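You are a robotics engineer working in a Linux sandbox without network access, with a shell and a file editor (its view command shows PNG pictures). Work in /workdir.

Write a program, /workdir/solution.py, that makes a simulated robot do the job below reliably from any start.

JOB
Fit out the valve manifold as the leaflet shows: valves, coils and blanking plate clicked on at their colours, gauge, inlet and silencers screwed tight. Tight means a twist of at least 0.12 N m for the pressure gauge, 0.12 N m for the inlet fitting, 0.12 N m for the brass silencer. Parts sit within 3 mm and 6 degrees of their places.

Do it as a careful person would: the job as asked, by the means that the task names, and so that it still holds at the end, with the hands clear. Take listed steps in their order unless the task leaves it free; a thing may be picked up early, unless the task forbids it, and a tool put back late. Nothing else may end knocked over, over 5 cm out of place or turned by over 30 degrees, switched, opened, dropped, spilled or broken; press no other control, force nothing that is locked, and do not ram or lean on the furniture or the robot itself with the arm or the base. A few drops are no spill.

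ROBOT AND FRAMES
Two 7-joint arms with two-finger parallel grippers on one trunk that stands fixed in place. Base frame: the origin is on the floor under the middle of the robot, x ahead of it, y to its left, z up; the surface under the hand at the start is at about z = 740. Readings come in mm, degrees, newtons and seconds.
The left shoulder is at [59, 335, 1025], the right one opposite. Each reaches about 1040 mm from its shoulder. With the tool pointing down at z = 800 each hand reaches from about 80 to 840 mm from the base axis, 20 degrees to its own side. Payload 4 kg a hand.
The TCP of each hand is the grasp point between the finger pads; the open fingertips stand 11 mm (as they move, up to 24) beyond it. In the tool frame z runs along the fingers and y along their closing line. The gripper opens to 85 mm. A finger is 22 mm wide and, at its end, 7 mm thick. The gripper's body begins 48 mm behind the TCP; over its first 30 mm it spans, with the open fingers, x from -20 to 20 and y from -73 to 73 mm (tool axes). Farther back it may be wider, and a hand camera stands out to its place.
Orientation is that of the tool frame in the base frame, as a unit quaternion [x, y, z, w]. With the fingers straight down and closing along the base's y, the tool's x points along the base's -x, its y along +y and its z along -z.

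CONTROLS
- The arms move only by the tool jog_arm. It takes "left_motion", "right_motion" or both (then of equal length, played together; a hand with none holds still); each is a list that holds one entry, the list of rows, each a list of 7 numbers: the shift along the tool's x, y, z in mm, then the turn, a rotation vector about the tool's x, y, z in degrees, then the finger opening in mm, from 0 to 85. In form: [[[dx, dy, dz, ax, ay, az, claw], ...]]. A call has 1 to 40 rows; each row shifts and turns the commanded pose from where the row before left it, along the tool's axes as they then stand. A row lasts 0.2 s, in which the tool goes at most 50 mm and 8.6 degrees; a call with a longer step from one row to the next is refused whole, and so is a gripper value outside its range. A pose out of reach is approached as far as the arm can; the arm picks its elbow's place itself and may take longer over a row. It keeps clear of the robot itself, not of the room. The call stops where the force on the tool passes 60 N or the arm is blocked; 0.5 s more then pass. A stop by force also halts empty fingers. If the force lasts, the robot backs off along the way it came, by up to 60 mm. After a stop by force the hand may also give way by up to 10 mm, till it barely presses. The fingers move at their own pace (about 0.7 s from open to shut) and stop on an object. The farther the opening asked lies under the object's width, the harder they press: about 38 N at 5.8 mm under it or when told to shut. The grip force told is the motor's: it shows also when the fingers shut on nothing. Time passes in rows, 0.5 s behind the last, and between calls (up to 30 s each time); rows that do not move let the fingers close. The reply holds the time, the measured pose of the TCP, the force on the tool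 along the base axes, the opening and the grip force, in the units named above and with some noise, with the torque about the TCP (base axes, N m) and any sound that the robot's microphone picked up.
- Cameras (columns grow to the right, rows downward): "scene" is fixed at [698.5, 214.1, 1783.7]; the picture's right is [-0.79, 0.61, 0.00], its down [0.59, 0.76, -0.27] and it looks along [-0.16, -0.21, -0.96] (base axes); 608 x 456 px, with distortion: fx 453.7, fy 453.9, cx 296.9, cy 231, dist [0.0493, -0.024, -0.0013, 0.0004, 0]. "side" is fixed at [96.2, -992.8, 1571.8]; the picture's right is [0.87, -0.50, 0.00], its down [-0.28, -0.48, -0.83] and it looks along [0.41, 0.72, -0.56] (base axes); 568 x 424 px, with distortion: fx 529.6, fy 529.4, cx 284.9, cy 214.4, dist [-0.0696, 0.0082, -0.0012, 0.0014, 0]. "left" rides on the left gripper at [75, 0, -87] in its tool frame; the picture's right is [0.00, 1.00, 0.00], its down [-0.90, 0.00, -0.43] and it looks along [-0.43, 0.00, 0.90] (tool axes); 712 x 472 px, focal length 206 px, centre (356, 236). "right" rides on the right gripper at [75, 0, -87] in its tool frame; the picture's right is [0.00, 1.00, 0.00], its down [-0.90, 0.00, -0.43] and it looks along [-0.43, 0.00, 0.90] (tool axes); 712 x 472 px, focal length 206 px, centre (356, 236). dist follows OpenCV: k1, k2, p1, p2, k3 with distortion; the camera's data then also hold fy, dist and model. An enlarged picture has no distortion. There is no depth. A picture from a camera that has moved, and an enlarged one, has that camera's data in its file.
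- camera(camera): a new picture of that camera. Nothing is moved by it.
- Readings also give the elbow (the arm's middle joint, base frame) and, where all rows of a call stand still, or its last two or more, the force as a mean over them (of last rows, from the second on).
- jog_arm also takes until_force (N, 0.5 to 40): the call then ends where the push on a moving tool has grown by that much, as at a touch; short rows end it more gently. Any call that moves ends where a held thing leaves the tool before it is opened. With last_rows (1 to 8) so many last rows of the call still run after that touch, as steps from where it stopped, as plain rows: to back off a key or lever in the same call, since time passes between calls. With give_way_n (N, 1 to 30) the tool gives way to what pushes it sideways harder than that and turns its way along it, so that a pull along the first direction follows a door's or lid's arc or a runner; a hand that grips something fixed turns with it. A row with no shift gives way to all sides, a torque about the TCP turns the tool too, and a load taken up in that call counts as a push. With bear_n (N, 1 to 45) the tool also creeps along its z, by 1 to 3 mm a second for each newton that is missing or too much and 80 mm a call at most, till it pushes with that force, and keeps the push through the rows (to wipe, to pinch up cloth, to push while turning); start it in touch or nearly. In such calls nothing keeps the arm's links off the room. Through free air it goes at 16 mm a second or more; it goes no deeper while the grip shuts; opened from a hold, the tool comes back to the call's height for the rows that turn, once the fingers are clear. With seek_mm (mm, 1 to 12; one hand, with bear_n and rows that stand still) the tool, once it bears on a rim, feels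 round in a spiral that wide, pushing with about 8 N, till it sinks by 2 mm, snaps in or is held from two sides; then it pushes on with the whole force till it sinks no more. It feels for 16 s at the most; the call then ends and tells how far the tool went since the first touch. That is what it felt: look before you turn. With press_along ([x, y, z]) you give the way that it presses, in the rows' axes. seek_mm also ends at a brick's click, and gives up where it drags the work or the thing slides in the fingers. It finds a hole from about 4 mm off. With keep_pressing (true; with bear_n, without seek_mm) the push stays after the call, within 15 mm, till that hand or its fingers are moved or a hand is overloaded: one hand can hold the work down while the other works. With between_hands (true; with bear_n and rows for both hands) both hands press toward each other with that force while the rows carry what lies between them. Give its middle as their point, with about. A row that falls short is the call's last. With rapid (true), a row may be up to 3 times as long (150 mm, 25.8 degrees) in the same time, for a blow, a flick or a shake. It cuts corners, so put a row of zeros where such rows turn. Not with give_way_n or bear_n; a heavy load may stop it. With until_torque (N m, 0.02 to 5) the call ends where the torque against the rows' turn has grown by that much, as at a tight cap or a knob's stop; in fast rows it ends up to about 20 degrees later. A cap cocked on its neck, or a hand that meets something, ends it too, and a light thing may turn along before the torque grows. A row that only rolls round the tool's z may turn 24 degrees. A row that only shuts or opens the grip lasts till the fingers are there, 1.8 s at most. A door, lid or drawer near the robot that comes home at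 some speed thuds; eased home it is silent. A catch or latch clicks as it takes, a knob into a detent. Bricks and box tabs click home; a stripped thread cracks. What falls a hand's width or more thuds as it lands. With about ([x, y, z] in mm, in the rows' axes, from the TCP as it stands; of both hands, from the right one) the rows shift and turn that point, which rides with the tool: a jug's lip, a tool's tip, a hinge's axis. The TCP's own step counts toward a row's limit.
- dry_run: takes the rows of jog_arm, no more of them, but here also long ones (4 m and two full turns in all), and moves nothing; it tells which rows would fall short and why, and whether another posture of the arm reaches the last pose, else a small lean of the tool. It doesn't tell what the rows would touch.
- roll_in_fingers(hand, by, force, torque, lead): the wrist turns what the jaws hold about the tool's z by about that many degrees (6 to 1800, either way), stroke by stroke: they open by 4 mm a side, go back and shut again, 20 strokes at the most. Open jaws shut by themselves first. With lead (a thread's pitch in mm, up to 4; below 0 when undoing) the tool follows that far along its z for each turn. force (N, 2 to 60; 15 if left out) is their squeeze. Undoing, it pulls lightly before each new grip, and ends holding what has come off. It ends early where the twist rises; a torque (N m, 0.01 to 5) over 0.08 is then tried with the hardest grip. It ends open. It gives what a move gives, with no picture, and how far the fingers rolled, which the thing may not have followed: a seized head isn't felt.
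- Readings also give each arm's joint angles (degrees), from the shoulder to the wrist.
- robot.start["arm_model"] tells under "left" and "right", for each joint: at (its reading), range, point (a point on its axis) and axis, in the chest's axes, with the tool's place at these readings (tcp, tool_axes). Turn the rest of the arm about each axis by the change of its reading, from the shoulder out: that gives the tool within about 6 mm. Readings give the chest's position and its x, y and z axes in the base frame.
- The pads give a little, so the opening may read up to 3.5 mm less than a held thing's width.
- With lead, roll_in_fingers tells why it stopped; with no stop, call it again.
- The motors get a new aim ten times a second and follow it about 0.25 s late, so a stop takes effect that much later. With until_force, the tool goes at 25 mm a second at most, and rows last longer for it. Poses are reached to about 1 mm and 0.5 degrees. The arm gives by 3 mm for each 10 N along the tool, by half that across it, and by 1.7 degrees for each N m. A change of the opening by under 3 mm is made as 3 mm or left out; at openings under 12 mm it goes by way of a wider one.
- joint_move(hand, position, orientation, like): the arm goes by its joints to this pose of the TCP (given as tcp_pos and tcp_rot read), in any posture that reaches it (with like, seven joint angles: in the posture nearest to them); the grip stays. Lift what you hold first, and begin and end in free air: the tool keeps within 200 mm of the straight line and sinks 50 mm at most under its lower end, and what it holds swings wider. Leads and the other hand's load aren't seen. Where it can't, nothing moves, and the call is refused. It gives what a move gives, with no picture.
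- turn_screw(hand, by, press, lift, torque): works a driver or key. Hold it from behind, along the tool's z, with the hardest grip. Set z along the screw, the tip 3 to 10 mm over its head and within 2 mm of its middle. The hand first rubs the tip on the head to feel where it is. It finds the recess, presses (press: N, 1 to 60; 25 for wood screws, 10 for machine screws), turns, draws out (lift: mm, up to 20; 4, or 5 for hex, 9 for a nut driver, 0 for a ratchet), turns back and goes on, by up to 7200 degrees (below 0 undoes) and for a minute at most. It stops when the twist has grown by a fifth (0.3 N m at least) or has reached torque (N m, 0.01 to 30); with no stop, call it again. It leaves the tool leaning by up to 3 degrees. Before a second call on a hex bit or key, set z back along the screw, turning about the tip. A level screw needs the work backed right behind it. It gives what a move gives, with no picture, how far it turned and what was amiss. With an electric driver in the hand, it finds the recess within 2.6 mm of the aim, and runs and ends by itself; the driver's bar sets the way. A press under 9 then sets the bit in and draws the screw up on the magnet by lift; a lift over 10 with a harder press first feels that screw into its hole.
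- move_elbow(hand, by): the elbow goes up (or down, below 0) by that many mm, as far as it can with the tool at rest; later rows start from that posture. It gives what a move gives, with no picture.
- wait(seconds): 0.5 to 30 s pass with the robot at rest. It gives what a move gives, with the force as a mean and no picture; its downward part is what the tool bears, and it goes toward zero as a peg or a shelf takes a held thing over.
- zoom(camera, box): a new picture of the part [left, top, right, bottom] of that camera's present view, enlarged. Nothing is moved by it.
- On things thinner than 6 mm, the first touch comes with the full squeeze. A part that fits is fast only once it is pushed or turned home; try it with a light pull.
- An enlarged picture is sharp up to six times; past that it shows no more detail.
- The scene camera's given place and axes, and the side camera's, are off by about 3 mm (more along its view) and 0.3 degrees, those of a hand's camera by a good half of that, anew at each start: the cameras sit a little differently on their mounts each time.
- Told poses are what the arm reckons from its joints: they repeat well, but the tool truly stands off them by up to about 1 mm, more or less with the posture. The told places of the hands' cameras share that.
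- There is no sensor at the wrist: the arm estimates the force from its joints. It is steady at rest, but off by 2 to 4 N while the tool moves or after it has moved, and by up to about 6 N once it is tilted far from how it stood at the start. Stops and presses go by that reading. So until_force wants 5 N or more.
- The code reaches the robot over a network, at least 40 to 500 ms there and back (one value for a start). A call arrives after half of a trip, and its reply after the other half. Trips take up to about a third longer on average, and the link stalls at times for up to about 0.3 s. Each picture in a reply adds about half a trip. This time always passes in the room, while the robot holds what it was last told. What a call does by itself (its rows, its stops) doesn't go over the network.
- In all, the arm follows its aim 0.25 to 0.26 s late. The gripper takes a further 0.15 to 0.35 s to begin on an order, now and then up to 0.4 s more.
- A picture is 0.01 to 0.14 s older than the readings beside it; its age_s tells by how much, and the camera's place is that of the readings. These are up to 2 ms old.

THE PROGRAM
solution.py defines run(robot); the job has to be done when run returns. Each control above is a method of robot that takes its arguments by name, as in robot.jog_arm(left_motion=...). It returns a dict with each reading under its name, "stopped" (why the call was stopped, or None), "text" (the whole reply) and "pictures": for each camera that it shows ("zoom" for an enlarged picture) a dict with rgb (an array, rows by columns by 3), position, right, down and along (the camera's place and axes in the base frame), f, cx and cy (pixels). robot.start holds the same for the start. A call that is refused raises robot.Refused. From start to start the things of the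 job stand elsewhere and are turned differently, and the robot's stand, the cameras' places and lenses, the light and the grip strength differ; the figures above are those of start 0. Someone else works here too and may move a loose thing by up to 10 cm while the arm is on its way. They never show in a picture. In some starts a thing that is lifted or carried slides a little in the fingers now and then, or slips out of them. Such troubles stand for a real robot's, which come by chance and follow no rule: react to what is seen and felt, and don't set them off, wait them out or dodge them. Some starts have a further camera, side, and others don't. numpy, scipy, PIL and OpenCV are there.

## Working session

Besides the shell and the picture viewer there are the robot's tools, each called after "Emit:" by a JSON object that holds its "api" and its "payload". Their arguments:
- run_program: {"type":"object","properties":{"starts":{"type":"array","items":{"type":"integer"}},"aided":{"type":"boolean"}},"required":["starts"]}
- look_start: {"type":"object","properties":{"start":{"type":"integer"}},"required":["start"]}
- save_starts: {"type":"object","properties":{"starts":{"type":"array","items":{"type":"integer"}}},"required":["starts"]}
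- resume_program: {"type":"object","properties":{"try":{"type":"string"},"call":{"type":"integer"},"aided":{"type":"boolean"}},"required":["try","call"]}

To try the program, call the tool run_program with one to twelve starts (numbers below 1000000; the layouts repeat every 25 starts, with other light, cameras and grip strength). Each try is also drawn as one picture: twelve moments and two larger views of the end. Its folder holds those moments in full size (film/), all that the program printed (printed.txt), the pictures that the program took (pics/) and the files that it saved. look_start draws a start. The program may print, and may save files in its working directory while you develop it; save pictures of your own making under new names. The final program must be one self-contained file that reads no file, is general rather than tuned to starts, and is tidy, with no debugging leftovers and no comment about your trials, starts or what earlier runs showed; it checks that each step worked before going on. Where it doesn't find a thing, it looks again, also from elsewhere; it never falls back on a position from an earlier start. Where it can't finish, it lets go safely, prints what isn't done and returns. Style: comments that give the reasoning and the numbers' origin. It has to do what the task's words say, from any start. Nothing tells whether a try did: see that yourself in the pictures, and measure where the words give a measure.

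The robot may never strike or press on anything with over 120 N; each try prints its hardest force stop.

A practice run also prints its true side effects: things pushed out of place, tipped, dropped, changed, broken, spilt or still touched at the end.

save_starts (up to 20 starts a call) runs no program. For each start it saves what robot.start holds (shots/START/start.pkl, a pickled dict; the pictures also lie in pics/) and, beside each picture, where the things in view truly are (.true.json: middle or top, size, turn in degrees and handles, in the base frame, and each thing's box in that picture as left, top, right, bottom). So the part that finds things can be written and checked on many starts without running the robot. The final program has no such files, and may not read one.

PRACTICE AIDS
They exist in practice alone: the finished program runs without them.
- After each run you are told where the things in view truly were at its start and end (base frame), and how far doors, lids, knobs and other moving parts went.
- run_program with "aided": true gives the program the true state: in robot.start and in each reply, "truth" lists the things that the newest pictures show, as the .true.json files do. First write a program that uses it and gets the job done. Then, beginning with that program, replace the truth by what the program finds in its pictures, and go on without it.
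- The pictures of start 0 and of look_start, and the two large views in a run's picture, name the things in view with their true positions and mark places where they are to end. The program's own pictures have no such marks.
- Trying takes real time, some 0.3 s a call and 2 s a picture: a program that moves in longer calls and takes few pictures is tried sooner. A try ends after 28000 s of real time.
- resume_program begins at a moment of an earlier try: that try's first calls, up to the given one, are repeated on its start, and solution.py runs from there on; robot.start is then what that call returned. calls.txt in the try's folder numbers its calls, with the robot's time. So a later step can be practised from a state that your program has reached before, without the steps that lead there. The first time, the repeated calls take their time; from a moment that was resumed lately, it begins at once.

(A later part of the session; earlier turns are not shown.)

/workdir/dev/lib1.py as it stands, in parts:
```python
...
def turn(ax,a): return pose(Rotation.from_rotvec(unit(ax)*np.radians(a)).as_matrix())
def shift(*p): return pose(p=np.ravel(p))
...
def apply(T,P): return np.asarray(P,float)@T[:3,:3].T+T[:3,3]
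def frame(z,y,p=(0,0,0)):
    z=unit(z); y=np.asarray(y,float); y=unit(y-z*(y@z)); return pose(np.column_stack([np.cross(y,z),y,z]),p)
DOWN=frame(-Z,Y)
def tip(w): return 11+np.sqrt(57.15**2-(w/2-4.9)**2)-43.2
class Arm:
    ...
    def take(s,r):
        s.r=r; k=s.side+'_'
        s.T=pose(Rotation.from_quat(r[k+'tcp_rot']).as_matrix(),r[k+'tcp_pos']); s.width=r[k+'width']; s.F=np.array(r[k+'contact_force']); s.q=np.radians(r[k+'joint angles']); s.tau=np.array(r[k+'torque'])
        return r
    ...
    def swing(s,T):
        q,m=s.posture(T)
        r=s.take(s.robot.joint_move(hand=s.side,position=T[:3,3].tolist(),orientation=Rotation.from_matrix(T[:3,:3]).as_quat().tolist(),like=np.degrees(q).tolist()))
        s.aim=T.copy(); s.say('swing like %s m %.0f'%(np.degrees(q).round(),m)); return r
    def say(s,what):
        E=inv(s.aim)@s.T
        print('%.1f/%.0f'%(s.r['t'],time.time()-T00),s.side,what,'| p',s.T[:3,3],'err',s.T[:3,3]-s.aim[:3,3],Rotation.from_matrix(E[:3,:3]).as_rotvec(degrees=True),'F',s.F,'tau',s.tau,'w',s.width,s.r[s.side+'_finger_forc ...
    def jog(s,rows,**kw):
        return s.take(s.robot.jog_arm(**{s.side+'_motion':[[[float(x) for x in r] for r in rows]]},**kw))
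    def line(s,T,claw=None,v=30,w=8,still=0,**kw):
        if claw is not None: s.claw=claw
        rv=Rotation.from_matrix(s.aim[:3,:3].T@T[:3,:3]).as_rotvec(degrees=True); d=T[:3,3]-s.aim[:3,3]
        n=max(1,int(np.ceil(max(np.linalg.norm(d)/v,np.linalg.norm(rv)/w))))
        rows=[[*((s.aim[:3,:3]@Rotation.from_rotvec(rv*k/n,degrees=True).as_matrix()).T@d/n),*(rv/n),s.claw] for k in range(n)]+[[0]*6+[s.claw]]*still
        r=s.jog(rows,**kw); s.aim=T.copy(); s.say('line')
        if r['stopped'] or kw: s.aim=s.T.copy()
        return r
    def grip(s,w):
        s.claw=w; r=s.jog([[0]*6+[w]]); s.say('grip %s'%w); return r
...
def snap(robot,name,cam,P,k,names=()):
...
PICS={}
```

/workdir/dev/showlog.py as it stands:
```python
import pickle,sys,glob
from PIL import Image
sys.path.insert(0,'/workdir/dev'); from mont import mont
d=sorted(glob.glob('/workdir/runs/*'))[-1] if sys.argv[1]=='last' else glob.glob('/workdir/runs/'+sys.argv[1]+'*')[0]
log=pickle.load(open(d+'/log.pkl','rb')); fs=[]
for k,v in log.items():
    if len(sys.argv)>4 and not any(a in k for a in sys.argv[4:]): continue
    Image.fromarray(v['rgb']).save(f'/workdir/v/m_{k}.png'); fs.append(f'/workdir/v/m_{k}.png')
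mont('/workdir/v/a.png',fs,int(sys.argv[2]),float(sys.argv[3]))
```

Emit:
{"api": "run_program", "payload": {"starts": [0], "aided": true}}

```text
start 0: the program ran to its end; ended at 123 s after 52 calls; force stops 0; side effects: none; picture: runs/007_start0/film.png
truly, at the start (base frame, mm): inlet fitting middle [432.0, -21.0, 751.0], turned -83.0 degrees; pressure gauge middle [676.0, 354.0, 759.0], turned -153.0 degrees; brass silencer middle [564.0, 297.0, 750.0], turned -23.0 degrees; brass silencer middle [605.0, 150.0, 750.0], turned -73.0 degrees; red valve middle [723.0, -58.0, 751.0], turned 90.0 degrees; yellow valve middle [750.0, -290.0, 751.0], turned -101.0 degrees; green valve middle [773.0, 123.0, 751.0], turned 113.0 degrees; blanking plate middle [773.0, -187.0, 748.0], turned 133.0 degrees; red coil middle [652.0, -306.0, 753.0], turned 173.0 degrees; yellow coil middle [519.0, -240.0, 753.0], turned 19.0 degrees; green coil middle [625.0, -366.0, 753.0], turned -122.0 degrees; rod end middle [547.0, 515.0, 748.0], turned -90.0 degrees; rod end middle [617.0, 515.0, 748.0], turned -90.0 degrees
truly, at the end (base frame, mm): inlet fitting middle [617.0, 85.0, 776.0], turned -53.0 degrees; pressure gauge middle [676.0, 354.0, 759.0], turned -153.0 degrees; brass silencer middle [564.0, 297.0, 750.0], turned -23.0 degrees; brass silencer middle [605.0, 150.0, 750.0], turned -73.0 degrees; red valve middle [723.0, -58.0, 751.0], turned 90.0 degrees; yellow valve middle [750.0, -290.0, 751.0], turned -101.0 degrees; green valve middle [773.0, 123.0, 751.0], turned 113.0 degrees; blanking plate middle [773.0, -187.0, 748.0], turned 133.0 degrees; red coil middle [652.0, -306.0, 753.0], turned 173.0 degrees; yellow coil middle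 [519.0, -240.0, 753.0], turned 19.0 degrees; green coil middle [625.0, -366.0, 753.0], turned -122.0 degrees; leaflet middle [936.0, -70.0, 873.0], turned -90.0 degrees; rod end middle [617.0, 515.0, 748.0], turned -90.0 degrees; rod end middle [687.0, 515.0, 748.0], turned -90.0 degrees; rod end middle [547.0, 515.0, 748.0], turned -90.0 degrees
51.  70. -47.  68. -48.] None {}
chest axes: [[1.0, 0.0, -0.0001], [0.0, 1.0, 0.0], [0.0001, 0.0, 1.0]]
111.1/118 left more | p [617.2  85.6 795.4] err [ 0.2   0.6  -4.22] [ -0.81  -0.77 149.17] F [ 2.6 -2.1 -1.3] tau [-0.09 -0.18  0.04] w 21.4 37.8 q [ 46.  61.  50.  70. -47.  68. -46.] None {}
chest axes: [[1.0, 0.0, -0.0001], [0.0, 1.0, 0.0001], [0.0001, -0.0001, 1.0]]
112.5/120 left more | p [617.3  85.5 795.4] err [ 0.3   0.5  -4.22] [ -0.69  -0.6  151.07] F [ 2.8 -3.4 -1. ] tau [-0.02 -0.15  0.06] w 21.4 37.6 q [ 46.  61.  50.  70. -46.  68. -44.] None {}
chest axes: [[1.0, 0.0, -0.0001], [0.0, 1.0, 0.0], [0.0001, 0.0, 1.0]]
113.8/121 left more | p [617.3  85.5 795.4] err [ 0.3   0.5  -4.22] [ -0.69  -0.6  153.07] F [ 3.5 -3.   0.6] tau [-0.11 -0.16  0.11] w 21.4 37.3 q [ 46.  61.  50.  70. -46.  68. -43.] None {}
chest axes: [[1.0, 0.0, -0.0001], [0.0, 1.0, 0.0], [0.0001, 0.0, 1.0]]
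115.2/123 left more | p [617.3  85.5 795.4] err [ 0.3   0.5  -4.22] [ -0.88  -0.48 154.97] F [ 5.2 -2.4  0.1] tau [-0.15  0.15  0.1 ] w 21.4 37.2 q [ 46.  61.  49.  70. -46.  68. -41.] None {}
chest axes: [[1.0, 0.0, -0.0001], [0.0, 1.0, 0.0], [0.0001, 0.0, 1.0]]
116.6/125 left more | p [617.3  85.5 795.4] err [ 0.3   0.5  -4.22] [ -0.86  -0.64 157.18] F [ 4.  -2.7 -0.7] tau [-0.02  0.1   0.07] w 21.4 37.8 q [ 46.  61.  49.  70. -45.  67. -39.] None {}
chest axes: [[1.0, 0.0, -0.0001], [0.0, 1.0, 0.0], [0.0001, 0.0, 1.0]]
118.0/127 left more | p [617.4  85.4 795.4] err [ 0.4   0.4  -4.22] [ -0.87  -0.65 159.03] F [ 4.7 -3.1 -1. ] tau [ 0.03  0.   -0.03] w 21.4 37.8 q [ 46.  61.  48.  70. -45.  67. -37.] None {}
chest axes: [[1.0, 0.0, -0.0001], [0.0, 1.0, 0.0], [0.0001, 0.0, 1.0]]
119.4/129 left more | p [617.4  85.4 795.4] err [ 0.4   0.4  -4.22] [ -1.04  -0.68 160.99] F [ 3.8 -3.6 -0.8] tau [ 0.18 -0.03  0.04] w 21.4 38.1 q [ 45.  60.  48.  70. -44.  67. -35.] None {}
chest axes: [[1.0, 0.0, -0.0001], [0.0, 1.0, 0.0], [0.0001, 0.0, 1.0]]
120.7/131 left more | p [617.4  85.4 795.4] err [ 0.4   0.4  -4.22] [ -0.89  -0.66 163.27] F [ 4.  -3.4 -0.3] tau [0.11 0.09 0.13] w 21.4 37.2 q [ 45.  60.  47.  70. -44.  67. -33.] None {}
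chest axes: [[1.0, 0.0, -0.0001], [0.0, 1.0, 0.0001], [0.0001, -0.0001, 1.0]]
   snap over [('inlet fitting', [617.0, 85.0, 776.0], -53.0, 0, [759.0, 792.0])]
122.9/134 left grip 36 | p [617.5  85.4 795.4] err [ 0.5   0.4  -4.22] [ -0.76  -0.47 163.27] F [ 0.7 -1.  -0.3] tau [0.14 0.1  0.13] w 36.3 0.2 q [ 45.  60.  47.  70. -44.  67. -34.] None {}
```

```bash
cd /workdir; python3 dev/showlog.py last 4 0.65; cat $(ls -d runs/* | tail -1)/printed.txt | grep -v '^left_\|^right_\|^chest'
```

```text
4.1/3 left swing like [-76.  34. -91.  96.  34.  86. 162.] m 13 | p [ 399.9  450.4 1049.7] err [-0.1  0.4 -0.3] [-0.11 -0.11 -0.11] F [ 0.5 -1.8  1.1] tau [ 0.29  0.   -0.01] w 85.0 0.1 q [-76.  33. -91.  96.  34.  86. 162.] None {}
[[  0.    -0.99   0.12 429.99]
 [  0.    -0.12  -0.99  -4.62]
 [  1.     0.     0.   751.  ]
 [  0.     0.     0.     1.  ]]
7.8/5 right swing like [-24.  48. -46. 113. -26.  30. 110.] m 32 | p [436.9 -65.3 864.8] err [-0.54  0.02 -0.35] [-0.13 -0.01  0.1 ] F [ 1.6 -0.3  1.3] tau [-0.27  0.28  0.39] w 85.0 0.0 q [-25.  48. -48. 113. -24.  29. 108.] None {}
9.3/7 right grip 42 | p [437.2 -65.3 865. ] err [-0.24  0.02 -0.15] [-0.08  0.13 -0.05] F [ 1.3 -0.3  1.5] tau [-0.28  0.24  0.36] w 42.5 0.1 q [-25.  48. -48. 113. -24.  29. 108.] None {}
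10.7/8 right line | p [437.  -65.6 795.3] err [-0.44 -0.28  0.15] [-0.11  0.17  0.02] F [-0.4 -1.9  1.1] tau [-0.09  0.09  0.14] w 42.5 0.1 q [-24.  59. -46. 114. -21.  20. 112.] None {}
12.1/9 right line | p [433.9 -37.1 766.6] err [-0.09  0.15 -0.27] [-0.08  0.13 -0.05] F [-0.1 -2.8  2.4] tau [-0.28  0.05  0.19] w 42.5 0.0 q [-20.  64. -46. 113. -21.  15. 112.] None {}
   snap pre [('inlet fitting', [432.0, -21.0, 751.0], -83.0, 90, [740.0, 762.0])]
14.0/11 right grip 0 | p [433.9 -37.3 766.7] err [-0.09 -0.05 -0.17] [-0.08  0.13 -0.05] F [ 0.3 -2.7  2.7] tau [-0.29  0.07  0.23] w 25.0 38.1 q [-20.  64. -46. 113. -21.  15. 112.] None {}
15.8/13 right line | p [433.3 -37.1 896.9] err [-0.69  0.15  0.03] [-0.07 -0.02 -0.05] F [ 1.  -1.7 -0.3] tau [-0.13  0.2   0.29] w 25.0 38.2 q [-21.  44. -48. 112. -26.  31. 104.] None {}
   snap held [('inlet fitting', [432.0, -21.0, 881.0], -8.0, 90, [870.0, 892.0])]
[[ -0.45  -0.77   0.45 606.8 ]
 [ -0.54   0.64   0.54  72.84]
 [ -0.71   0.    -0.71 800.87]
 [  0.     0.     0.     1.  ]]
22.7/20 right swing like [ 15.  41. -23.  99.  61.  -1. 141.] m 34 | p [606.8  73.  900.6] err [ 0.    0.16 -0.27] [-0.02 -0.21  0.15] F [-0.8 -2.6  0.5] tau [0.08 0.36 0.56] w 25.0 37.8 q [ 15.  41. -22. 100.  61.  -2. 141.] None {}
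24.6/22 right line | p [606.7  72.3 804. ] err [-0.1  -0.54 -0.87] [-0.02 -0.21  0.15] F [-0.7 -0.6  0. ] tau [-0.12  0.34  0.46] w 25.0 37.6 q [ 32.  49.   2. 102.  47. -22. 148.] None {}
   snap above [('inlet fitting', [617.0, 85.0, 788.0], -130.0, 0, [771.0, 805.0])]
   snap above2 [('inlet fitting', [617.0, 85.0, 788.0], -130.0, 0, [771.0, 805.0])]
27.4/26 right line | p [606.6  72.5 796. ] err [-0.2  -0.34  3.13] [-0.04 -0.07  0.22] F [ 0.1 -0.4  2.5] tau [-0.23  0.49  0.34] w 25.0 38.1 q [ 32.  50.   3. 102.  46. -23. 149.] stopped in row 6 (right hand): the force on the tool changed by as much as was asked; the commanded pose now lies on the row's line, as far along as the tool got {'stopped in row 6 (right hand)': "the force on the tool changed by as much as was asked; the commanded pose now lies on the row's line, as far along as the tool got"}
   snap touch [('inlet fitting', [617.0, 85.0, 780.0], -130.0, 0, [763.0, 796.0])]
29.1/28 right grip 40 | p [606.5  72.5 795.9] err [-0.1  0.  -0.1] [0. 0. 0.] F [ 0.2 -0.4  2. ] tau [-0.21  0.44  0.36] w 40.6 0.1 q [ 32.  50.   3. 102.  46. -23. 149.] None {}
30.3/29 right line | p [588.6  51.1 824.3] err [0.18 0.31 0.05] [ 0.03 -0.14 -0.06] F [-0.2 -0.1  0.8] tau [-0.17  0.35  0.43] w 40.6 0.0 q [ 31.  45.   3. 108.  47. -23. 149.] None {}
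31.8/30 right line | p [588.3  52.1 904.9] err [-0.12  1.31  0.65] [ 0.03 -0.14 -0.06] F [-1.4 -1.   1.7] tau [-0.07  0.18  0.27] w 40.6 0.0 q [ 18.  37. -15. 105.  66.  -8. 134.] None {}
   snap released [('inlet fitting', [617.0, 85.0, 780.0], -130.0, 0, [763.0, 796.0])]
37.1/34 right swing like [-36.  23. -56.  98.  20.  70. 155.] m 20 | p [ 449.8 -299.9 1000.1] err [-0.2  0.1  0.1] [ 0.11 -0.11  0.  ] F [ 2.  -1.6  0.1] tau [0.22 0.34 0.09] w 40.6 0.0 q [-36.  23. -55.  98.  20.  70. 156.] None {}
41.7/38 left swing like [  6.  56. -43.  62.  36.  74. 115.] m 43 | p [617.2  85.  869.1] err [ 0.2   0.   -0.52] [0.11 0.02 0.19] F [1.1 0.5 0.2] tau [-0.05  0.2   0.14] w 85.0 0.1 q [  6.  56. -43.  63.  36.  74. 115.] None {}
43.5/39 left grip 36 | p [617.2  85.3 869.4] err [ 0.2   0.3  -0.22] [0.11 0.02 0.19] F [1.  0.4 0.1] tau [-0.04  0.19  0.15] w 35.9 0.0 q [  6.  56. -43.  63.  36.  74. 115.] None {}
   snap standing [('inlet fitting', [617.0, 85.0, 780.0], -130.0, 0, [763.0, 796.0])]
45.5/41 left line | p [617.   84.9 799.6] err [ 0.   -0.1  -0.02] [0.11 0.02 0.19] F [ 0.1 -0.5  0.7] tau [ 0.16 -0.06 -0.03] w 35.9 0.1 q [  6.  61. -40.  66.  38.  66. 114.] None {}
46.8/42 left grip 0 | p [617.1  84.8 799.7] err [ 0.1  -0.2   0.08] [0.11 0.02 0.19] F [ 0.2 -0.7  1. ] tau [ 0.18 -0.07 -0.05] w 21.4 38.1 q [  6.  61. -40.  66.  38.  66. 114.] None {}
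   snap gripped [('inlet fitting', [617.0, 85.0, 780.0], -130.0, 0, [763.0, 796.0])]
t: 46.8
left joints allow a turn about the tool's z of: [70.0, -340.0]
52.7/49 left stroke | p [616.8  84.8 799.5] err [-0.2  -0.2  -0.12] [-0.12 -0.78 79.18] F [ 3.5 -4.2  0. ] tau [ 0.25 -0.02  0.05] w 21.4 37.5 q [  -2.   91. -106.   67.   98.  104.  175.] None {'left hand out of reach, approached as far as the arm can': 'row 4 (row 4: joint 7 at its end (1 is at the shoulder); short by 2.0 mm and 17.0 degrees)'}
   snap stroke0 [('inlet fitting', [617.0, 85.0, 779.0], 151.0, 0, [763.0, 796.0])]
61.3/55 left back | p [616.7  85.1 799.3] err [-0.3   0.1  -0.32] [ -0.46  -0.83 139.07] F [ 5.4 -3.  -1.2] tau [0.07 0.   0.03] w 21.4 38.5 q [   2.   99. -125.   68.  115.  116. -122.] None {}
67.3/63 left stroke | p [616.6  85.  798.3] err [-0.4   0.   -1.32] [ 0.21 -0.47 78.82] F [ 5.  -2.8  0. ] tau [-0.25 -0.02  0.1 ] w 21.4 38.2 q [  -3.   88. -100.   67.   92.  100.  175.] None {}
   snap stroke1 [('inlet fitting', [617.0, 85.0, 778.0], -149.0, 0, [762.0, 795.0])]
75.3/69 left back | p [616.9  85.3 798. ] err [-0.1   0.3  -1.62] [ -0.48  -0.69 139.33] F [ 2.1 -1.6  0.4] tau [ 0.06 -0.2  -0.08] w 21.4 37.8 q [ 46.  60.  48.  70. -45.  68. -57.] None {}
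84.4/83 left stroke | p [616.6  85.5 797.1] err [-0.4   0.5  -2.52] [ 0.35 -0.57 79.08] F [ 2.4 -5.4  0.2] tau [0.26 0.11 0.06] w 21.4 37.8 q [ -4.  84. -93.  67.  86.  94. 175.] None {}
   snap stroke2 [('inlet fitting', [617.0, 85.0, 777.0], -89.0, 0, [761.0, 794.0])]
91.8/91 left back | p [617.4  85.9 797.2] err [ 0.4   0.9  -2.42] [ -0.51  -0.54 139.07] F [ 3.7 -1.4  0.1] tau [-0.05 -0.09  0.05] w 21.4 37.2 q [ 47.  62.  52.  70. -48.  69. -56.] None {}
96.9/102 left stroke | p [616.   86.  795.9] err [-1.    1.   -3.72] [ 0.23 -0.59 78.82] F [ 2.9 -2.6  2.2] tau [ 0.03  0.18 -0.01] w 21.4 38.1 q [ -4.  84. -92.  67.  85.  94. 175.] None {}
   snap stroke3 [('inlet fitting', [617.0, 85.0, 776.0], -29.0, 0, [760.0, 793.0])]
104.2/109 left back | p [617.1  85.7 795.5] err [ 0.1   0.7  -4.12] [ -0.43  -0.98 139.07] F [ 3.9 -1.9  0.7] tau [0.08 0.15 0.02] w 21.4 38.0 q [ 47.  62.  53.  70. -49.  69. -55.] None {}
105.6/111 left more | p [617.2  85.7 795.5] err [ 0.2   0.7  -4.12] [ -0.46  -0.84 141.02] F [ 3.1 -2.  -0.3] tau [-0.09 -0.21  0.  ] w 21.4 37.4 q [ 47.  62.  52.  70. -48.  69. -53.] None {}
107.0/113 left more | p [617.2  85.7 795.5] err [ 0.2   0.7  -4.12] [ -0.49  -0.7  143.02] F [ 3.2 -2.5 -0.6] tau [-0.09 -0.17  0.  ] w 21.4 37.8 q [ 47.  62.  52.  70. -48.  69. -52.] None {}
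108.3/114 left more | p [617.2  85.6 795.4] err [ 0.2   0.6  -4.22] [ -0.67  -0.58 145.23] F [ 3.1 -3.1 -0.3] tau [ 0.03 -0.07  0.05] w 21.4 38.1 q [ 46.  62.  51.  70. -47.  69. -50.] None {}
109.7/116 left more | p [617.3  85.6 795.4] err [ 0.3   0.6  -4.22] [ -0.67  -0.59 146.77] F [ 3.9 -2.3  0.9] tau [-0.08  0.03  0.14] w 21.4 37.3 q [ 46.  62.  51.  70. -47.  68. -48.] None {}
111.1/118 left more | p [617.2  85.6 795.4] err [ 0.2   0.6  -4.22] [ -0.81  -0.77 149.17] F [ 2.6 -2.1 -1.3] tau [-0.09 -0.18  0.04] w 21.4 37.8 q [ 46.  61.  50.  70. -47.  68. -46.] None {}
112.5/120 left more | p [617.3  85.5 795.4] err [ 0.3   0.5  -4.22] [ -0.69  -0.6  151.07] F [ 2.8 -3.4 -1. ] tau [-0.02 -0.15  0.06] w 21.4 37.6 q [ 46.  61.  50.  70. -46.  68. -44.] None {}
113.8/121 left more | p [617.3  85.5 795.4] err [ 0.3   0.5  -4.22] [ -0.69  -0.6  153.07] F [ 3.5 -3.   0.6] tau [-0.11 -0.16  0.11] w 21.4 37.3 q [ 46.  61.  50.  70. -46.  68. -43.] None {}
115.2/123 left more | p [617.3  85.5 795.4] err [ 0.3   0.5  -4.22] [ -0.88  -0.48 154.97] F [ 5.2 -2.4  0.1] tau [-0.15  0.15  0.1 ] w 21.4 37.2 q [ 46.  61.  49.  70. -46.  68. -41.] None {}
116.6/125 left more | p [617.3  85.5 795.4] err [ 0.3   0.5  -4.22] [ -0.86  -0.64 157.18] F [ 4.  -2.7 -0.7] tau [-0.02  0.1   0.07] w 21.4 37.8 q [ 46.  61.  49.  70. -45.  67. -39.] None {}
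118.0/127 left more | p [617.4  85.4 795.4] err [ 0.4   0.4  -4.22] [ -0.87  -0.65 159.03] F [ 4.7 -3.1 -1. ] tau [ 0.03  0.   -0.03] w 21.4 37.8 q [ 46.  61.  48.  70. -45.  67. -37.] None {}
119.4/129 left more | p [617.4  85.4 795.4] err [ 0.4   0.4  -4.22] [ -1.04  -0.68 160.99] F [ 3.8 -3.6 -0.8] tau [ 0.18 -0.03  0.04] w 21.4 38.1 q [ 45.  60.  48.  70. -44.  67. -35.] None {}
120.7/131 left more | p [617.4  85.4 795.4] err [ 0.4   0.4  -4.22] [ -0.89  -0.66 163.27] F [ 4.  -3.4 -0.3] tau [0.11 0.09 0.13] w 21.4 37.2 q [ 45.  60.  47.  70. -44.  67. -33.] None {}
   snap over [('inlet fitting', [617.0, 85.0, 776.0], -53.0, 0, [759.0, 792.0])]
122.9/134 left grip 36 | p [617.5  85.4 795.4] err [ 0.5   0.4  -4.22] [ -0.76  -0.47 163.27] F [ 0.7 -1.  -0.3] tau [0.14 0.1  0.13] w 36.3 0.2 q [ 45.  60.  47.  70. -44.  67. -34.] None {}
```

View /workdir/v/a.png

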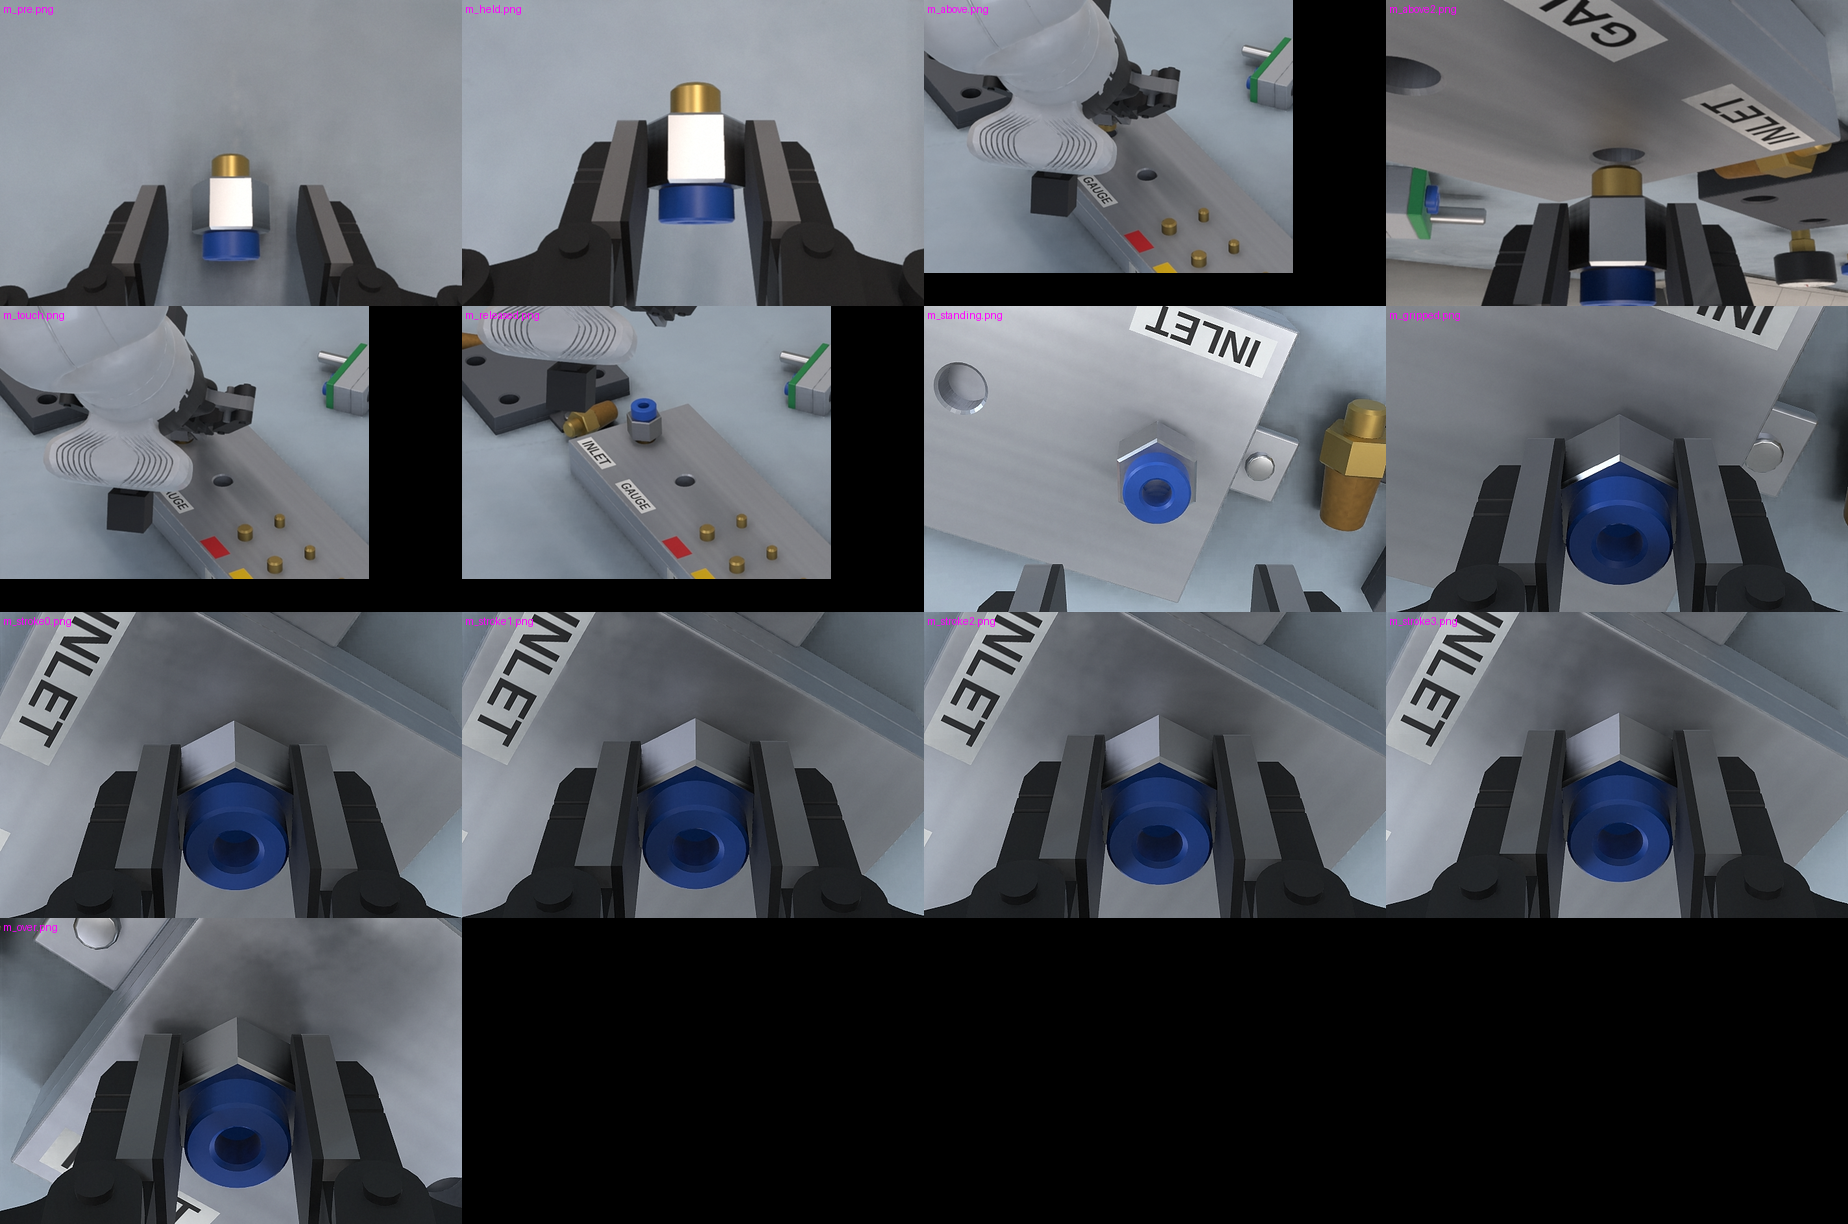

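```bash
cd /workdir; python3 - <<'E'
import pickle
d=pickle.load(open('shots/0/start.pkl','rb'))
open('dev/model.py','w').write('MODEL=%r\n'%d['arm_model'])
E
cat dev/lib1.py dev/model.py > solution.py; cat >> solution.py <<'E'
def up(T,h): return shift(0,0,h)@T
def back(T,h): return T@shift(0,0,-h)
def run(robot):
    print(list(robot.start))
    A=Arm(robot,'right'); L=Arm(robot,'left')
    PICS.update(robot.camera(camera='side')['pictures'])
    port=np.array([617,85,768.])
    r=L.take(robot.roll_in_fingers(hand='left',by=360,force=15,torque=0.3,lead=1.337)); L.say('roll'); L.aim=L.T.copy(); L.claw=L.width
    snap(robot,'tight',L,port,5)
    r=L.take(robot.roll_in_fingers(hand='left',by=60,force=15,torque=0.3,lead=1.337)); L.say('roll'); L.aim=L.T.copy(); L.claw=L.width
    snap(robot,'tight2',L,port,5)
    L.grip(0)
    for k in range(10):
        L.jog([[0,0,0,0,0,2,0],[0]*7,[0]*7]); L.say('more')
        if k%3==2: snap(robot,'more%d'%k,L,port,5)
    L.grip(40); L.aim=L.T.copy(); L.line(up(L.aim,100))
    # red valve, lying: stem towards +y, stem end at +x
    d=Y
    P=frame(d,X,np.array([723,-58,751])-29*d); print(P)
    h=P[2,0]  # sign of part x that is up
    G=frame(-Z-h*X,Y,[0,0,19])@shift(0,0,1.5-tip(64))
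    if (P@G)[2,0]<0: G=G@turn(Z,180)
    A.swing(shift(400,-400,1000)@DOWN)
    L.swing(up(back(P@G,45),70)); L.grip(80)
    L.line(back(P@G,45)); L.line(P@G,still=1); snap(robot,'pre',L,P[:3,3],3); L.grip(0)
    L.line(up(P@G,130)); snap(robot,'held',L,apply(L.T,[0,0,20]),2)
    for yaw in (-90,90):
        Q=shift(430,60,740)@turn(Z,yaw)
        if (Q@G)[1,2]<0: break
    L.swing(up(Q@G,120)); L.line(up(Q@G,4),still=1); snap(robot,'above2',L,Q[:3,3],2)
    L.line(up(Q@G,-8),v=2,until_force=5); snap(robot,'touch','side',Q[:3,3],6)
    L.grip(80); L.line(back(L.aim,45)); L.line(up(L.aim,80)); snap(robot,'released','side',Q[:3,3],6)
    G=frame(-Z,Y,[0,0,14+tip(64)])
    L.swing(up(Q@G,80)); snap(robot,'standing',L,Q[:3,3],4); L.line(Q@G,still=1); L.grip(0); L.line(up(L.aim,120))
    snap(robot,'held2',L,apply(L.T,[0,0,20]),2)
    S=shift(612,-40,768)@turn(Z,-90)
    L.swing(up(S@G,90)); L.line(up(S@G,11),still=2); snap(robot,'vabove','side',S[:3,3],6)
    L.line(up(S@G,-5),v=2,until_force=6); snap(robot,'vtouch',L,S[:3,3],2)
    L.jog([[0,0,0,0,0,0,0]]*5,bear_n=35); L.say('bear');  snap(robot,'vpressed','side',S[:3,3],6)
    L.aim=L.T.copy(); L.grip(80); L.line(up(L.aim,100)); snap(robot,'vdone',L,S[:3,3],4)
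E
```

```text
(no output)
```

Emit:
{"api": "resume_program", "payload": {"try": "runs/007_start0", "call": 52, "aided": true}}

```text
start 0: the program ran to its end; ended at 234 s after 55 calls; force stops 0; side effects: none; picture: runs/008_start0/film.png
truly, at the start (base frame, mm): inlet fitting middle [432.0, -21.0, 751.0], turned -83.0 degrees; pressure gauge middle [676.0, 354.0, 759.0], turned -153.0 degrees; brass silencer middle [564.0, 297.0, 750.0], turned -23.0 degrees; brass silencer middle [605.0, 150.0, 750.0], turned -73.0 degrees; red valve middle [723.0, -58.0, 751.0], turned 90.0 degrees; yellow valve middle [750.0, -290.0, 751.0], turned -101.0 degrees; green valve middle [773.0, 123.0, 751.0], turned 113.0 degrees; blanking plate middle [773.0, -187.0, 748.0], turned 133.0 degrees; red coil middle [652.0, -306.0, 753.0], turned 173.0 degrees; yellow coil middle [519.0, -240.0, 753.0], turned 19.0 degrees; green coil middle [625.0, -366.0, 753.0], turned -122.0 degrees; rod end middle [547.0, 515.0, 748.0], turned -90.0 degrees; rod end middle [617.0, 515.0, 748.0], turned -90.0 degrees
truly, at the end (base frame, mm): inlet fitting middle [617.0, 85.0, 776.0], turned -130.0 degrees; pressure gauge middle [676.0, 354.0, 759.0], turned -153.0 degrees; brass silencer middle [564.0, 297.0, 750.0], turned -23.0 degrees; brass silencer middle [605.0, 150.0, 750.0], turned -73.0 degrees; red valve middle [614.0, -41.0, 805.0], turned -90.0 degrees; yellow valve middle [750.0, -290.0, 751.0], turned -101.0 degrees; green valve middle [773.0, 123.0, 751.0], turned 113.0 degrees; blanking plate middle [773.0, -187.0, 748.0], turned 133.0 degrees; red coil middle [652.0, -306.0, 753.0], turned 173.0 degrees; yellow coil middle [519.0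, -240.0, 753.0], turned 19.0 degrees; green coil middle [625.0, -366.0, 753.0], turned -122.0 degrees; leaflet middle [936.0, -70.0, 873.0], turned -90.0 degrees
.0])]
210.7/210 left line | p [429.7  60.2 771.9] err [-0.3   0.2  -0.22] [ 0.16 -0.   -0.  ] F [ 2.  -0.7 -0.9] tau [0.19 0.33 0.03] w 80.7 0.0 q [ 11.  49. -39. 103.  43.  44.  16.] None {}
212.8/212 left grip 0 | p [429.6  60.1 772.2] err [-0.4   0.1   0.08] [ 0.16 -0.   -0.  ] F [ 1.8 -0.9 -1.1] tau [0.2  0.33 0.02] w 64.0 37.7 q [ 11.  49. -39. 103.  44.  44.  16.] None {}
214.3/213 left line | p [429.8  60.5 892.3] err [-0.2   0.5   0.18] [ 0.16 -0.   -0.  ] F [ 0.9 -0.7 -2.9] tau [ 0.06  0.09 -0.06] w 64.0 36.9 q [  6.  39. -49.  96.  33.  60.  24.] None {}
   snap held2 [('red valve', [430.0, 60.0, 889.0], 90.0, 0, [860.0, 918.0])]
223.8/224 left swing like [  23.   61.  -36.   41.   31.   84. -136.] m 33 | p [611.8 -39.5 890. ] err [-0.2   0.5  -0.12] [0.   0.   0.32] F [0.7 0.2 0.1] tau [-0.06  0.11  0.07] w 64.0 37.7 q [  25.   60.  -31.   41.   27.   83. -134.] None {}
225.6/226 left line | p [612.2 -40.  811.5] err [0.2  0.   0.38] [0.   0.   0.32] F [ 0.7 -0.4 -1.3] tau [0.06 0.12 0.04] w 64.0 37.7 q [  24.   65.  -31.   48.   29.   73. -136.] None {}
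   snap vabove [('red valve', [612.0, -40.0, 808.0], -91.0, 0, [779.0, 837.0])]
227.8/229 left line | p [611.9 -39.9 808.3] err [-0.1   0.1  13.18] [0.   0.   0.32] F [ 1.4  0.2 -0.8] tau [-0.01  0.2   0.02] w 64.0 36.9 q [  24.   65.  -30.   48.   29.   73. -136.] stopped in row 5 (left hand): the force on the tool changed by as much as was asked; the commanded pose now lies on the row's line, as far along as the tool got {'stopped in row 5 (left hand)': "the force on the tool changed by as much as was asked; the commanded pose now lies on the row's line, as far along as the tool got"}
   snap vtouch [('red valve', [612.0, -39.0, 805.0], -91.0, 0, [776.0, 834.0])]
230.0/233 left bear | p [614.  -42.2 803.1] err [ 2.1 -2.3 -5.2] [-0.16 -0.49 -0.  ] F [-3.8  2.8 25.1] tau [ 0.09  0.63 -0.09] w 64.0 37.5 q [  24.   65.  -30.   48.   28.   72. -136.] None {}
   snap vpressed [('red valve', [614.0, -42.0, 805.0], -90.0, 1, [776.0, 834.0])]
232.2/236 left grip 80 | p [613.9 -42.2 803.1] err [-0.1  0.   0. ] [-0.08  0.08  0.08] F [ 1.4 -0.5  0.5] tau [ 0.08  0.26 -0.05] w 80.3 0.0 q [  24.   65.  -30.   48.   28.   72. -136.] None {}
233.8/237 left line | p [611.8 -40.8 882.6] err [ -2.2   1.4 -20.5] [ 0.4   0.4  -0.41] F [ 1.1 -0.6 -1.1] tau [0.02 0.19 0.03] w 80.0 0.0 q [  25.   61.  -29.   42.   25.   82. -134.] None {}
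   snap vdone [('red valve', [614.0, -41.0, 805.0], -90.0, 0, [776.0, 834.0])]
```

```bash
cd /workdir; python3 dev/showlog.py last 4 0.65; cat $(ls -d runs/* | tail -1)/printed.txt | grep -v '^left_\|^right_\|^chest'
```

```text
['stopped', 'text', 't', 'left_tcp_pos', 'left_tcp_rot', 'left_contact_force', 'left_mean force', 'left_torque', 'left_width', 'left_finger_force', 'left_joint angles', 'left_elbow', 'right_tcp_pos', 'right_tcp_rot', 'right_contact_force', 'right_mean force', 'right_torque', 'right_width', 'right_finger_force', 'right_joint angles', 'right_elbow', "left joints allow a turn about the tool's z of", 'chest position', 'chest axes', 'truth', 'pictures', 'arm_model']
137.6/133 left roll | p [616.6  84.9 795.4] err [-0.8 -0.6 -0.2] [-0.19 -0.47 78.67] F [ 0.2 -0.7 -0.4] tau [0.08 0.07 0.07] w 32.4 0.1 q [ 37.  56.  27.  69. -26.  61.  35.] the twist at the wrist rose to the torque asked for {'fingers rolled': 73.0, 'strokes': 3}
   snap tight [('inlet fitting', [617.0, 85.0, 776.0], -130.0, 0, [759.0, 792.0])]
149.2/143 left roll | p [616.4  85.1 795.5] err [-0.2  0.2  0.1] [ 0.    0.   -0.47] F [ 0.9 -0.5  0.4] tau [0.05 0.07 0.05] w 32.4 0.1 q [ 36.  56.  27.  69. -25.  61.  34.] the twist at the wrist rose to the torque asked for {'fingers rolled': 0.0, 'strokes': 2}
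   snap tight2 [('inlet fitting', [617.0, 85.0, 776.0], -130.0, 0, [759.0, 792.0])]
151.2/146 left grip 0 | p [616.4  85.1 795.5] err [0. 0. 0.] [0. 0. 0.] F [ 0.9 -0.5  0.4] tau [0.05 0.07 0.05] w 21.8 38.2 q [ 36.  56.  27.  69. -25.  61.  34.] None {}
152.6/148 left more | p [616.4  85.2 795.5] err [0.  0.1 0. ] [-0.   -0.    0.72] F [ 1.  -1.6 -0.2] tau [0.21 0.1  0.63] w 21.8 38.0 q [ 36.  56.  26.  69. -25.  61.  35.] None {}
154.0/149 left more | p [616.3  85.2 795.5] err [-0.1  0.1  0. ] [-0.01 -0.    2.58] F [ 0.5 -0.7 -0.4] tau [0.07 0.02 0.76] w 22.2 37.8 q [ 36.  56.  26.  69. -25.  61.  36.] None {}
155.3/150 left more | p [616.2  85.3 795.5] err [-0.2  0.2  0. ] [-0.01 -0.    4.94] F [ 1.1 -0.9  0.1] tau [0.16 0.17 0.61] w 22.6 37.7 q [ 36.  55.  25.  69. -24.  60.  38.] None {}
   snap more2 [('inlet fitting', [617.0, 85.0, 776.0], -130.0, 0, [759.0, 792.0])]
157.1/153 left more | p [616.3  85.3 795.5] err [-0.1  0.2  0. ] [0.13 0.07 7.2 ] F [ 1.  -1.4 -0.2] tau [0.12 0.13 0.55] w 23.0 37.6 q [ 35.  55.  25.  69. -24.  60.  40.] None {}
158.5/154 left more | p [616.3  85.4 795.4] err [-0.1  0.3 -0.1] [0.13 0.07 9.09] F [ 1.6 -0.4 -0.7] tau [0.04 0.2  0.58] w 23.8 37.7 q [ 35.  55.  24.  69. -23.  60.  42.] None {}
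159.9/157 left more | p [616.4  85.7 795.6] err [0.  0.6 0.1] [ 0.12  0.07 10.99] F [ 1.1 -0.4 -0.4] tau [0.01 0.16 0.55] w 23.8 38.1 q [ 35.  55.  24.  69. -23.  60.  43.] None {}
   snap more5 [('inlet fitting', [617.0, 85.0, 776.0], -130.0, 0, [759.0, 792.0])]
161.7/159 left more | p [616.5  85.7 795.6] err [0.1 0.6 0.1] [ 0.16  0.17 13.3 ] F [ 0.8 -2.2 -0.2] tau [0.34 0.14 0.42] w 24.2 37.7 q [ 35.  55.  23.  69. -22.  60.  45.] None {}
163.1/160 left more | p [616.5  85.7 795.5] err [0.1 0.6 0. ] [ 0.16  0.17 14.99] F [ 1.1 -0.9 -0.2] tau [0.2  0.17 0.41] w 24.2 37.4 q [ 34.  55.  23.  69. -22.  59.  47.] None {}
164.4/162 left more | p [616.5  85.8 795.6] err [0.1 0.7 0.1] [ 0.03 -0.15 17.45] F [ 0.4 -0.7 -0.4] tau [0.13 0.15 0.42] w 24.6 37.6 q [ 34.  55.  22.  69. -21.  60.  49.] None {}
   snap more8 [('inlet fitting', [617.0, 85.0, 776.0], -130.0, 0, [759.0, 792.0])]
166.2/164 left more | p [616.5  85.8 795.5] err [0.1 0.7 0. ] [ 0.02 -0.15 19.2 ] F [ 0.8  0.3 -0.2] tau [-0.09  0.09  0.39] w 24.6 37.5 q [ 34.  55.  22.  69. -20.  60.  50.] None {}
167.5/165 left grip 40 | p [616.6  85.9 795.6] err [0.2 0.8 0.1] [ 0.02 -0.15 20.02] F [ 0.7 -0.1 -0.6] tau [-0.02  0.07 -0.06] w 40.2 0.1 q [ 34.  55.  22.  69. -20.  60.  51.] None {}
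169.1/167 left line | p [616.2  85.2 895.5] err [-0.4 -0.7 -0.1] [0.16 0.04 0.  ] F [ 1.  -1.4 -1.3] tau [0.25 0.09 0.01] w 40.2 0.1 q [ 34.  48.  24.  63. -18.  72.  49.] None {}
[[  0.   1.   0. 723.]
 [  0.   0.   1. -87.]
 [  1.   0.   0. 751.]
 [  0.   0.   0.   1.]]
171.6/169 right swing like [-68.  27. -80. 105.  28.  72. 160.] m 15 | p [ 400.2 -400.2 1000. ] err [ 0.2 -0.2  0. ] [ 0.   -0.11 -0.11] F [0.4 0.5 1.3] tau [-0.01  0.13  0.07] w 40.6 0.0 q [-68.  28. -81. 105.  29.  73. 160.] None {}
175.3/171 left swing like [  0.  71. -38.  44.  -9.  60.  83.] m 42 | p [722.9 -24.6 864.6] err [-0.1  -0.17  0.03] [-0.14 -0.36  0.12] F [-0.3 -2.7 -3.4] tau [ 0.07 -0.25  0.07] w 40.2 0.1 q [  0.  71. -38.  44. -10.  60.  83.] None {}
176.9/172 left grip 80 | p [723.  -24.1 864.5] err [ 0.    0.33 -0.07] [-0.14 -0.36  0.12] F [-0.4 -2.7 -3.2] tau [ 0.08 -0.26  0.08] w 80.0 0.0 q [  0.  70. -38.  44. -10.  60.  83.] None {}
178.2/174 left line | p [722.8 -24.7 795. ] err [-0.2  -0.27  0.43] [-0.06 -0.28  0.15] F [-0.3 -4.  -2.1] tau [ 0.43 -0.32  0.13] w 80.0 0.1 q [  0.  76. -38.  45.  -9.  55.  87.] None {}
179.6/175 left line | p [722.7 -55.9 762.4] err [-0.3   0.35 -0.35] [-0.15  0.08 -0.06] F [ 1.1 -3.6 -1.8] tau [ 0.47 -0.12 -0.06] w 80.0 0.1 q [  3.  80. -38.  42.  -9.  53.  87.] None {}
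   snap pre [('red valve', [723.0, -58.0, 751.0], 90.0, 90, [740.0, 762.0])]
182.1/177 left grip 0 | p [722.8 -55.6 763.2] err [-0.2   0.65  0.45] [-0.27  0.26 -0.2 ] F [ 0.6 -2.9 -0.3] tau [ 0.21 -0.12 -0.08] w 65.1 37.6 q [  3.  80. -38.  42.  -9.  54.  87.] None {}
184.0/179 left line | p [722.5 -56.7 892.7] err [-0.5  -0.45 -0.05] [-0.07  0.15 -0.03] F [-0.1 -2.2 -3.7] tau [ 0.11 -0.18  0.16] w 65.1 37.4 q [  4.  70. -37.  40. -10.  62.  79.] None {}
   snap held [('red valve', [722.0, -62.0, 881.0], 132.0, 91, [869.0, 892.0])]
195.4/192 left swing like [-23.  39. -41. 119. -44.  29. -60.] m 26 | p [430.6  71.8 890.7] err [ 0.6   0.05 -0.05] [0.24 0.25 0.16] F [ 1.6 -2.7 -3. ] tau [ 0.28 -0.17 -0.14] w 64.7 36.4 q [-22.  38. -39. 118. -45.  30. -60.] None {}
197.2/196 left line | p [429.8  71.6 775.4] err [-0.2  -0.15  0.65] [-0.22 -0.15  0.09] F [-0.9 -1.5 -0.2] tau [ 0.07 -0.36  0.17] w 64.7 35.7 q [-24.  60. -44. 120. -48.  11. -43.] None {}
   snap above2 [('red valve', [430.0, 59.0, 771.0], 89.0, 3, [740.0, 801.0])]
199.0/199 left line | p [429.8  71.7 775. ] err [-0.2  -0.05 12.25] [-0.34 -0.33  0.23] F [ 0.3 -2.8 -2.8] tau [ 0.23 -0.29  0.04] w 64.4 35.8 q [-25.  61. -44. 120. -48.  10. -43.] stopped in row 3 (left hand): the force on the tool changed by as much as was asked; the commanded pose now lies on the row's line, as far along as the tool got {'stopped in row 3 (left hand)': "the force on the tool changed by as much as was asked; the commanded pose now lies on the row's line, as far along as the tool got"}
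   snap touch [('red valve', [430.0, 59.0, 770.0], 89.0, 3, [740.0, 801.0])]
200.8/202 left grip 80 | p [429.9  71.6 775.1] err [ 0.1 -0.1  0.1] [ 0.42  0.33 -0.26] F [-0.3 -2.9 -1.5] tau [ 0.28 -0.29  0.15] w 80.7 0.2 q [-24.  60. -44. 120. -48.  11. -44.] None {}
202.0/203 left line | p [429.8 104.1 806.7] err [0.27 0.4  0.07] [ 0.24  0.36 -0.27] F [ 1.  -3.1 -2.6] tau [ 0.31 -0.27 -0.09] w 80.7 0.1 q [-27.  53. -40. 121. -46.  20. -46.] None {}
203.3/204 left line | p [430.3 102.7 887.5] err [ 0.77 -1.    0.87] [ 0.34  0.47 -0.23] F [ 0.5 -2.1 -2.7] tau [ 0.11 -0.21 -0.11] w 80.7 0.1 q [-25.  38. -38. 119. -45.  33. -56.] None {}
   snap released [('red valve', [430.0, 60.0, 769.0], 89.0, 0, [740.0, 798.0])]
208.8/208 left swing like [  7.  42. -46.  99.  36.  55.  22.] m 46 | p [430.1  60.1 851.9] err [ 0.1   0.1  -0.22] [ 0.16 -0.    0.16] F [ 0.6 -0.4 -1.2] tau [0.   0.1  0.01] w 80.7 0.1 q [  7.  42. -46.  99.  37.  55.  22.] None {}
   snap standing [('red valve', [430.0, 60.0, 769.0], 89.0, 0, [740.0, 798.0])]
210.7/210 left line | p [429.7  60.2 771.9] err [-0.3   0.2  -0.22] [ 0.16 -0.   -0.  ] F [ 2.  -0.7 -0.9] tau [0.19 0.33 0.03] w 80.7 0.0 q [ 11.  49. -39. 103.  43.  44.  16.] None {}
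212.8/212 left grip 0 | p [429.6  60.1 772.2] err [-0.4   0.1   0.08] [ 0.16 -0.   -0.  ] F [ 1.8 -0.9 -1.1] tau [0.2  0.33 0.02] w 64.0 37.7 q [ 11.  49. -39. 103.  44.  44.  16.] None {}
214.3/213 left line | p [429.8  60.5 892.3] err [-0.2   0.5   0.18] [ 0.16 -0.   -0.  ] F [ 0.9 -0.7 -2.9] tau [ 0.06  0.09 -0.06] w 64.0 36.9 q [  6.  39. -49.  96.  33.  60.  24.] None {}
   snap held2 [('red valve', [430.0, 60.0, 889.0], 90.0, 0, [860.0, 918.0])]
223.8/224 left swing like [  23.   61.  -36.   41.   31.   84. -136.] m 33 | p [611.8 -39.5 890. ] err [-0.2   0.5  -0.12] [0.   0.   0.32] F [0.7 0.2 0.1] tau [-0.06  0.11  0.07] w 64.0 37.7 q [  25.   60.  -31.   41.   27.   83. -134.] None {}
225.6/226 left line | p [612.2 -40.  811.5] err [0.2  0.   0.38] [0.   0.   0.32] F [ 0.7 -0.4 -1.3] tau [0.06 0.12 0.04] w 64.0 37.7 q [  24.   65.  -31.   48.   29.   73. -136.] None {}
   snap vabove [('red valve', [612.0, -40.0, 808.0], -91.0, 0, [779.0, 837.0])]
227.8/229 left line | p [611.9 -39.9 808.3] err [-0.1   0.1  13.18] [0.   0.   0.32] F [ 1.4  0.2 -0.8] tau [-0.01  0.2   0.02] w 64.0 36.9 q [  24.   65.  -30.   48.   29.   73. -136.] stopped in row 5 (left hand): the force on the tool changed by as much as was asked; the commanded pose now lies on the row's line, as far along as the tool got {'stopped in row 5 (left hand)': "the force on the tool changed by as much as was asked; the commanded pose now lies on the row's line, as far along as the tool got"}
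   snap vtouch [('red valve', [612.0, -39.0, 805.0], -91.0, 0, [776.0, 834.0])]
230.0/233 left bear | p [614.  -42.2 803.1] err [ 2.1 -2.3 -5.2] [-0.16 -0.49 -0.  ] F [-3.8  2.8 25.1] tau [ 0.09  0.63 -0.09] w 64.0 37.5 q [  24.   65.  -30.   48.   28.   72. -136.] None {}
   snap vpressed [('red valve', [614.0, -42.0, 805.0], -90.0, 1, [776.0, 834.0])]
232.2/236 left grip 80 | p [613.9 -42.2 803.1] err [-0.1  0.   0. ] [-0.08  0.08  0.08] F [ 1.4 -0.5  0.5] tau [ 0.08  0.26 -0.05] w 80.3 0.0 q [  24.   65.  -30.   48.   28.   72. -136.] None {}
233.8/237 left line | p [611.8 -40.8 882.6] err [ -2.2   1.4 -20.5] [ 0.4   0.4  -0.41] F [ 1.1 -0.6 -1.1] tau [0.02 0.19 0.03] w 80.0 0.0 q [  25.   61.  -29.   42.   25.   82. -134.] None {}
   snap vdone [('red valve', [614.0, -41.0, 805.0], -90.0, 0, [776.0, 834.0])]
```

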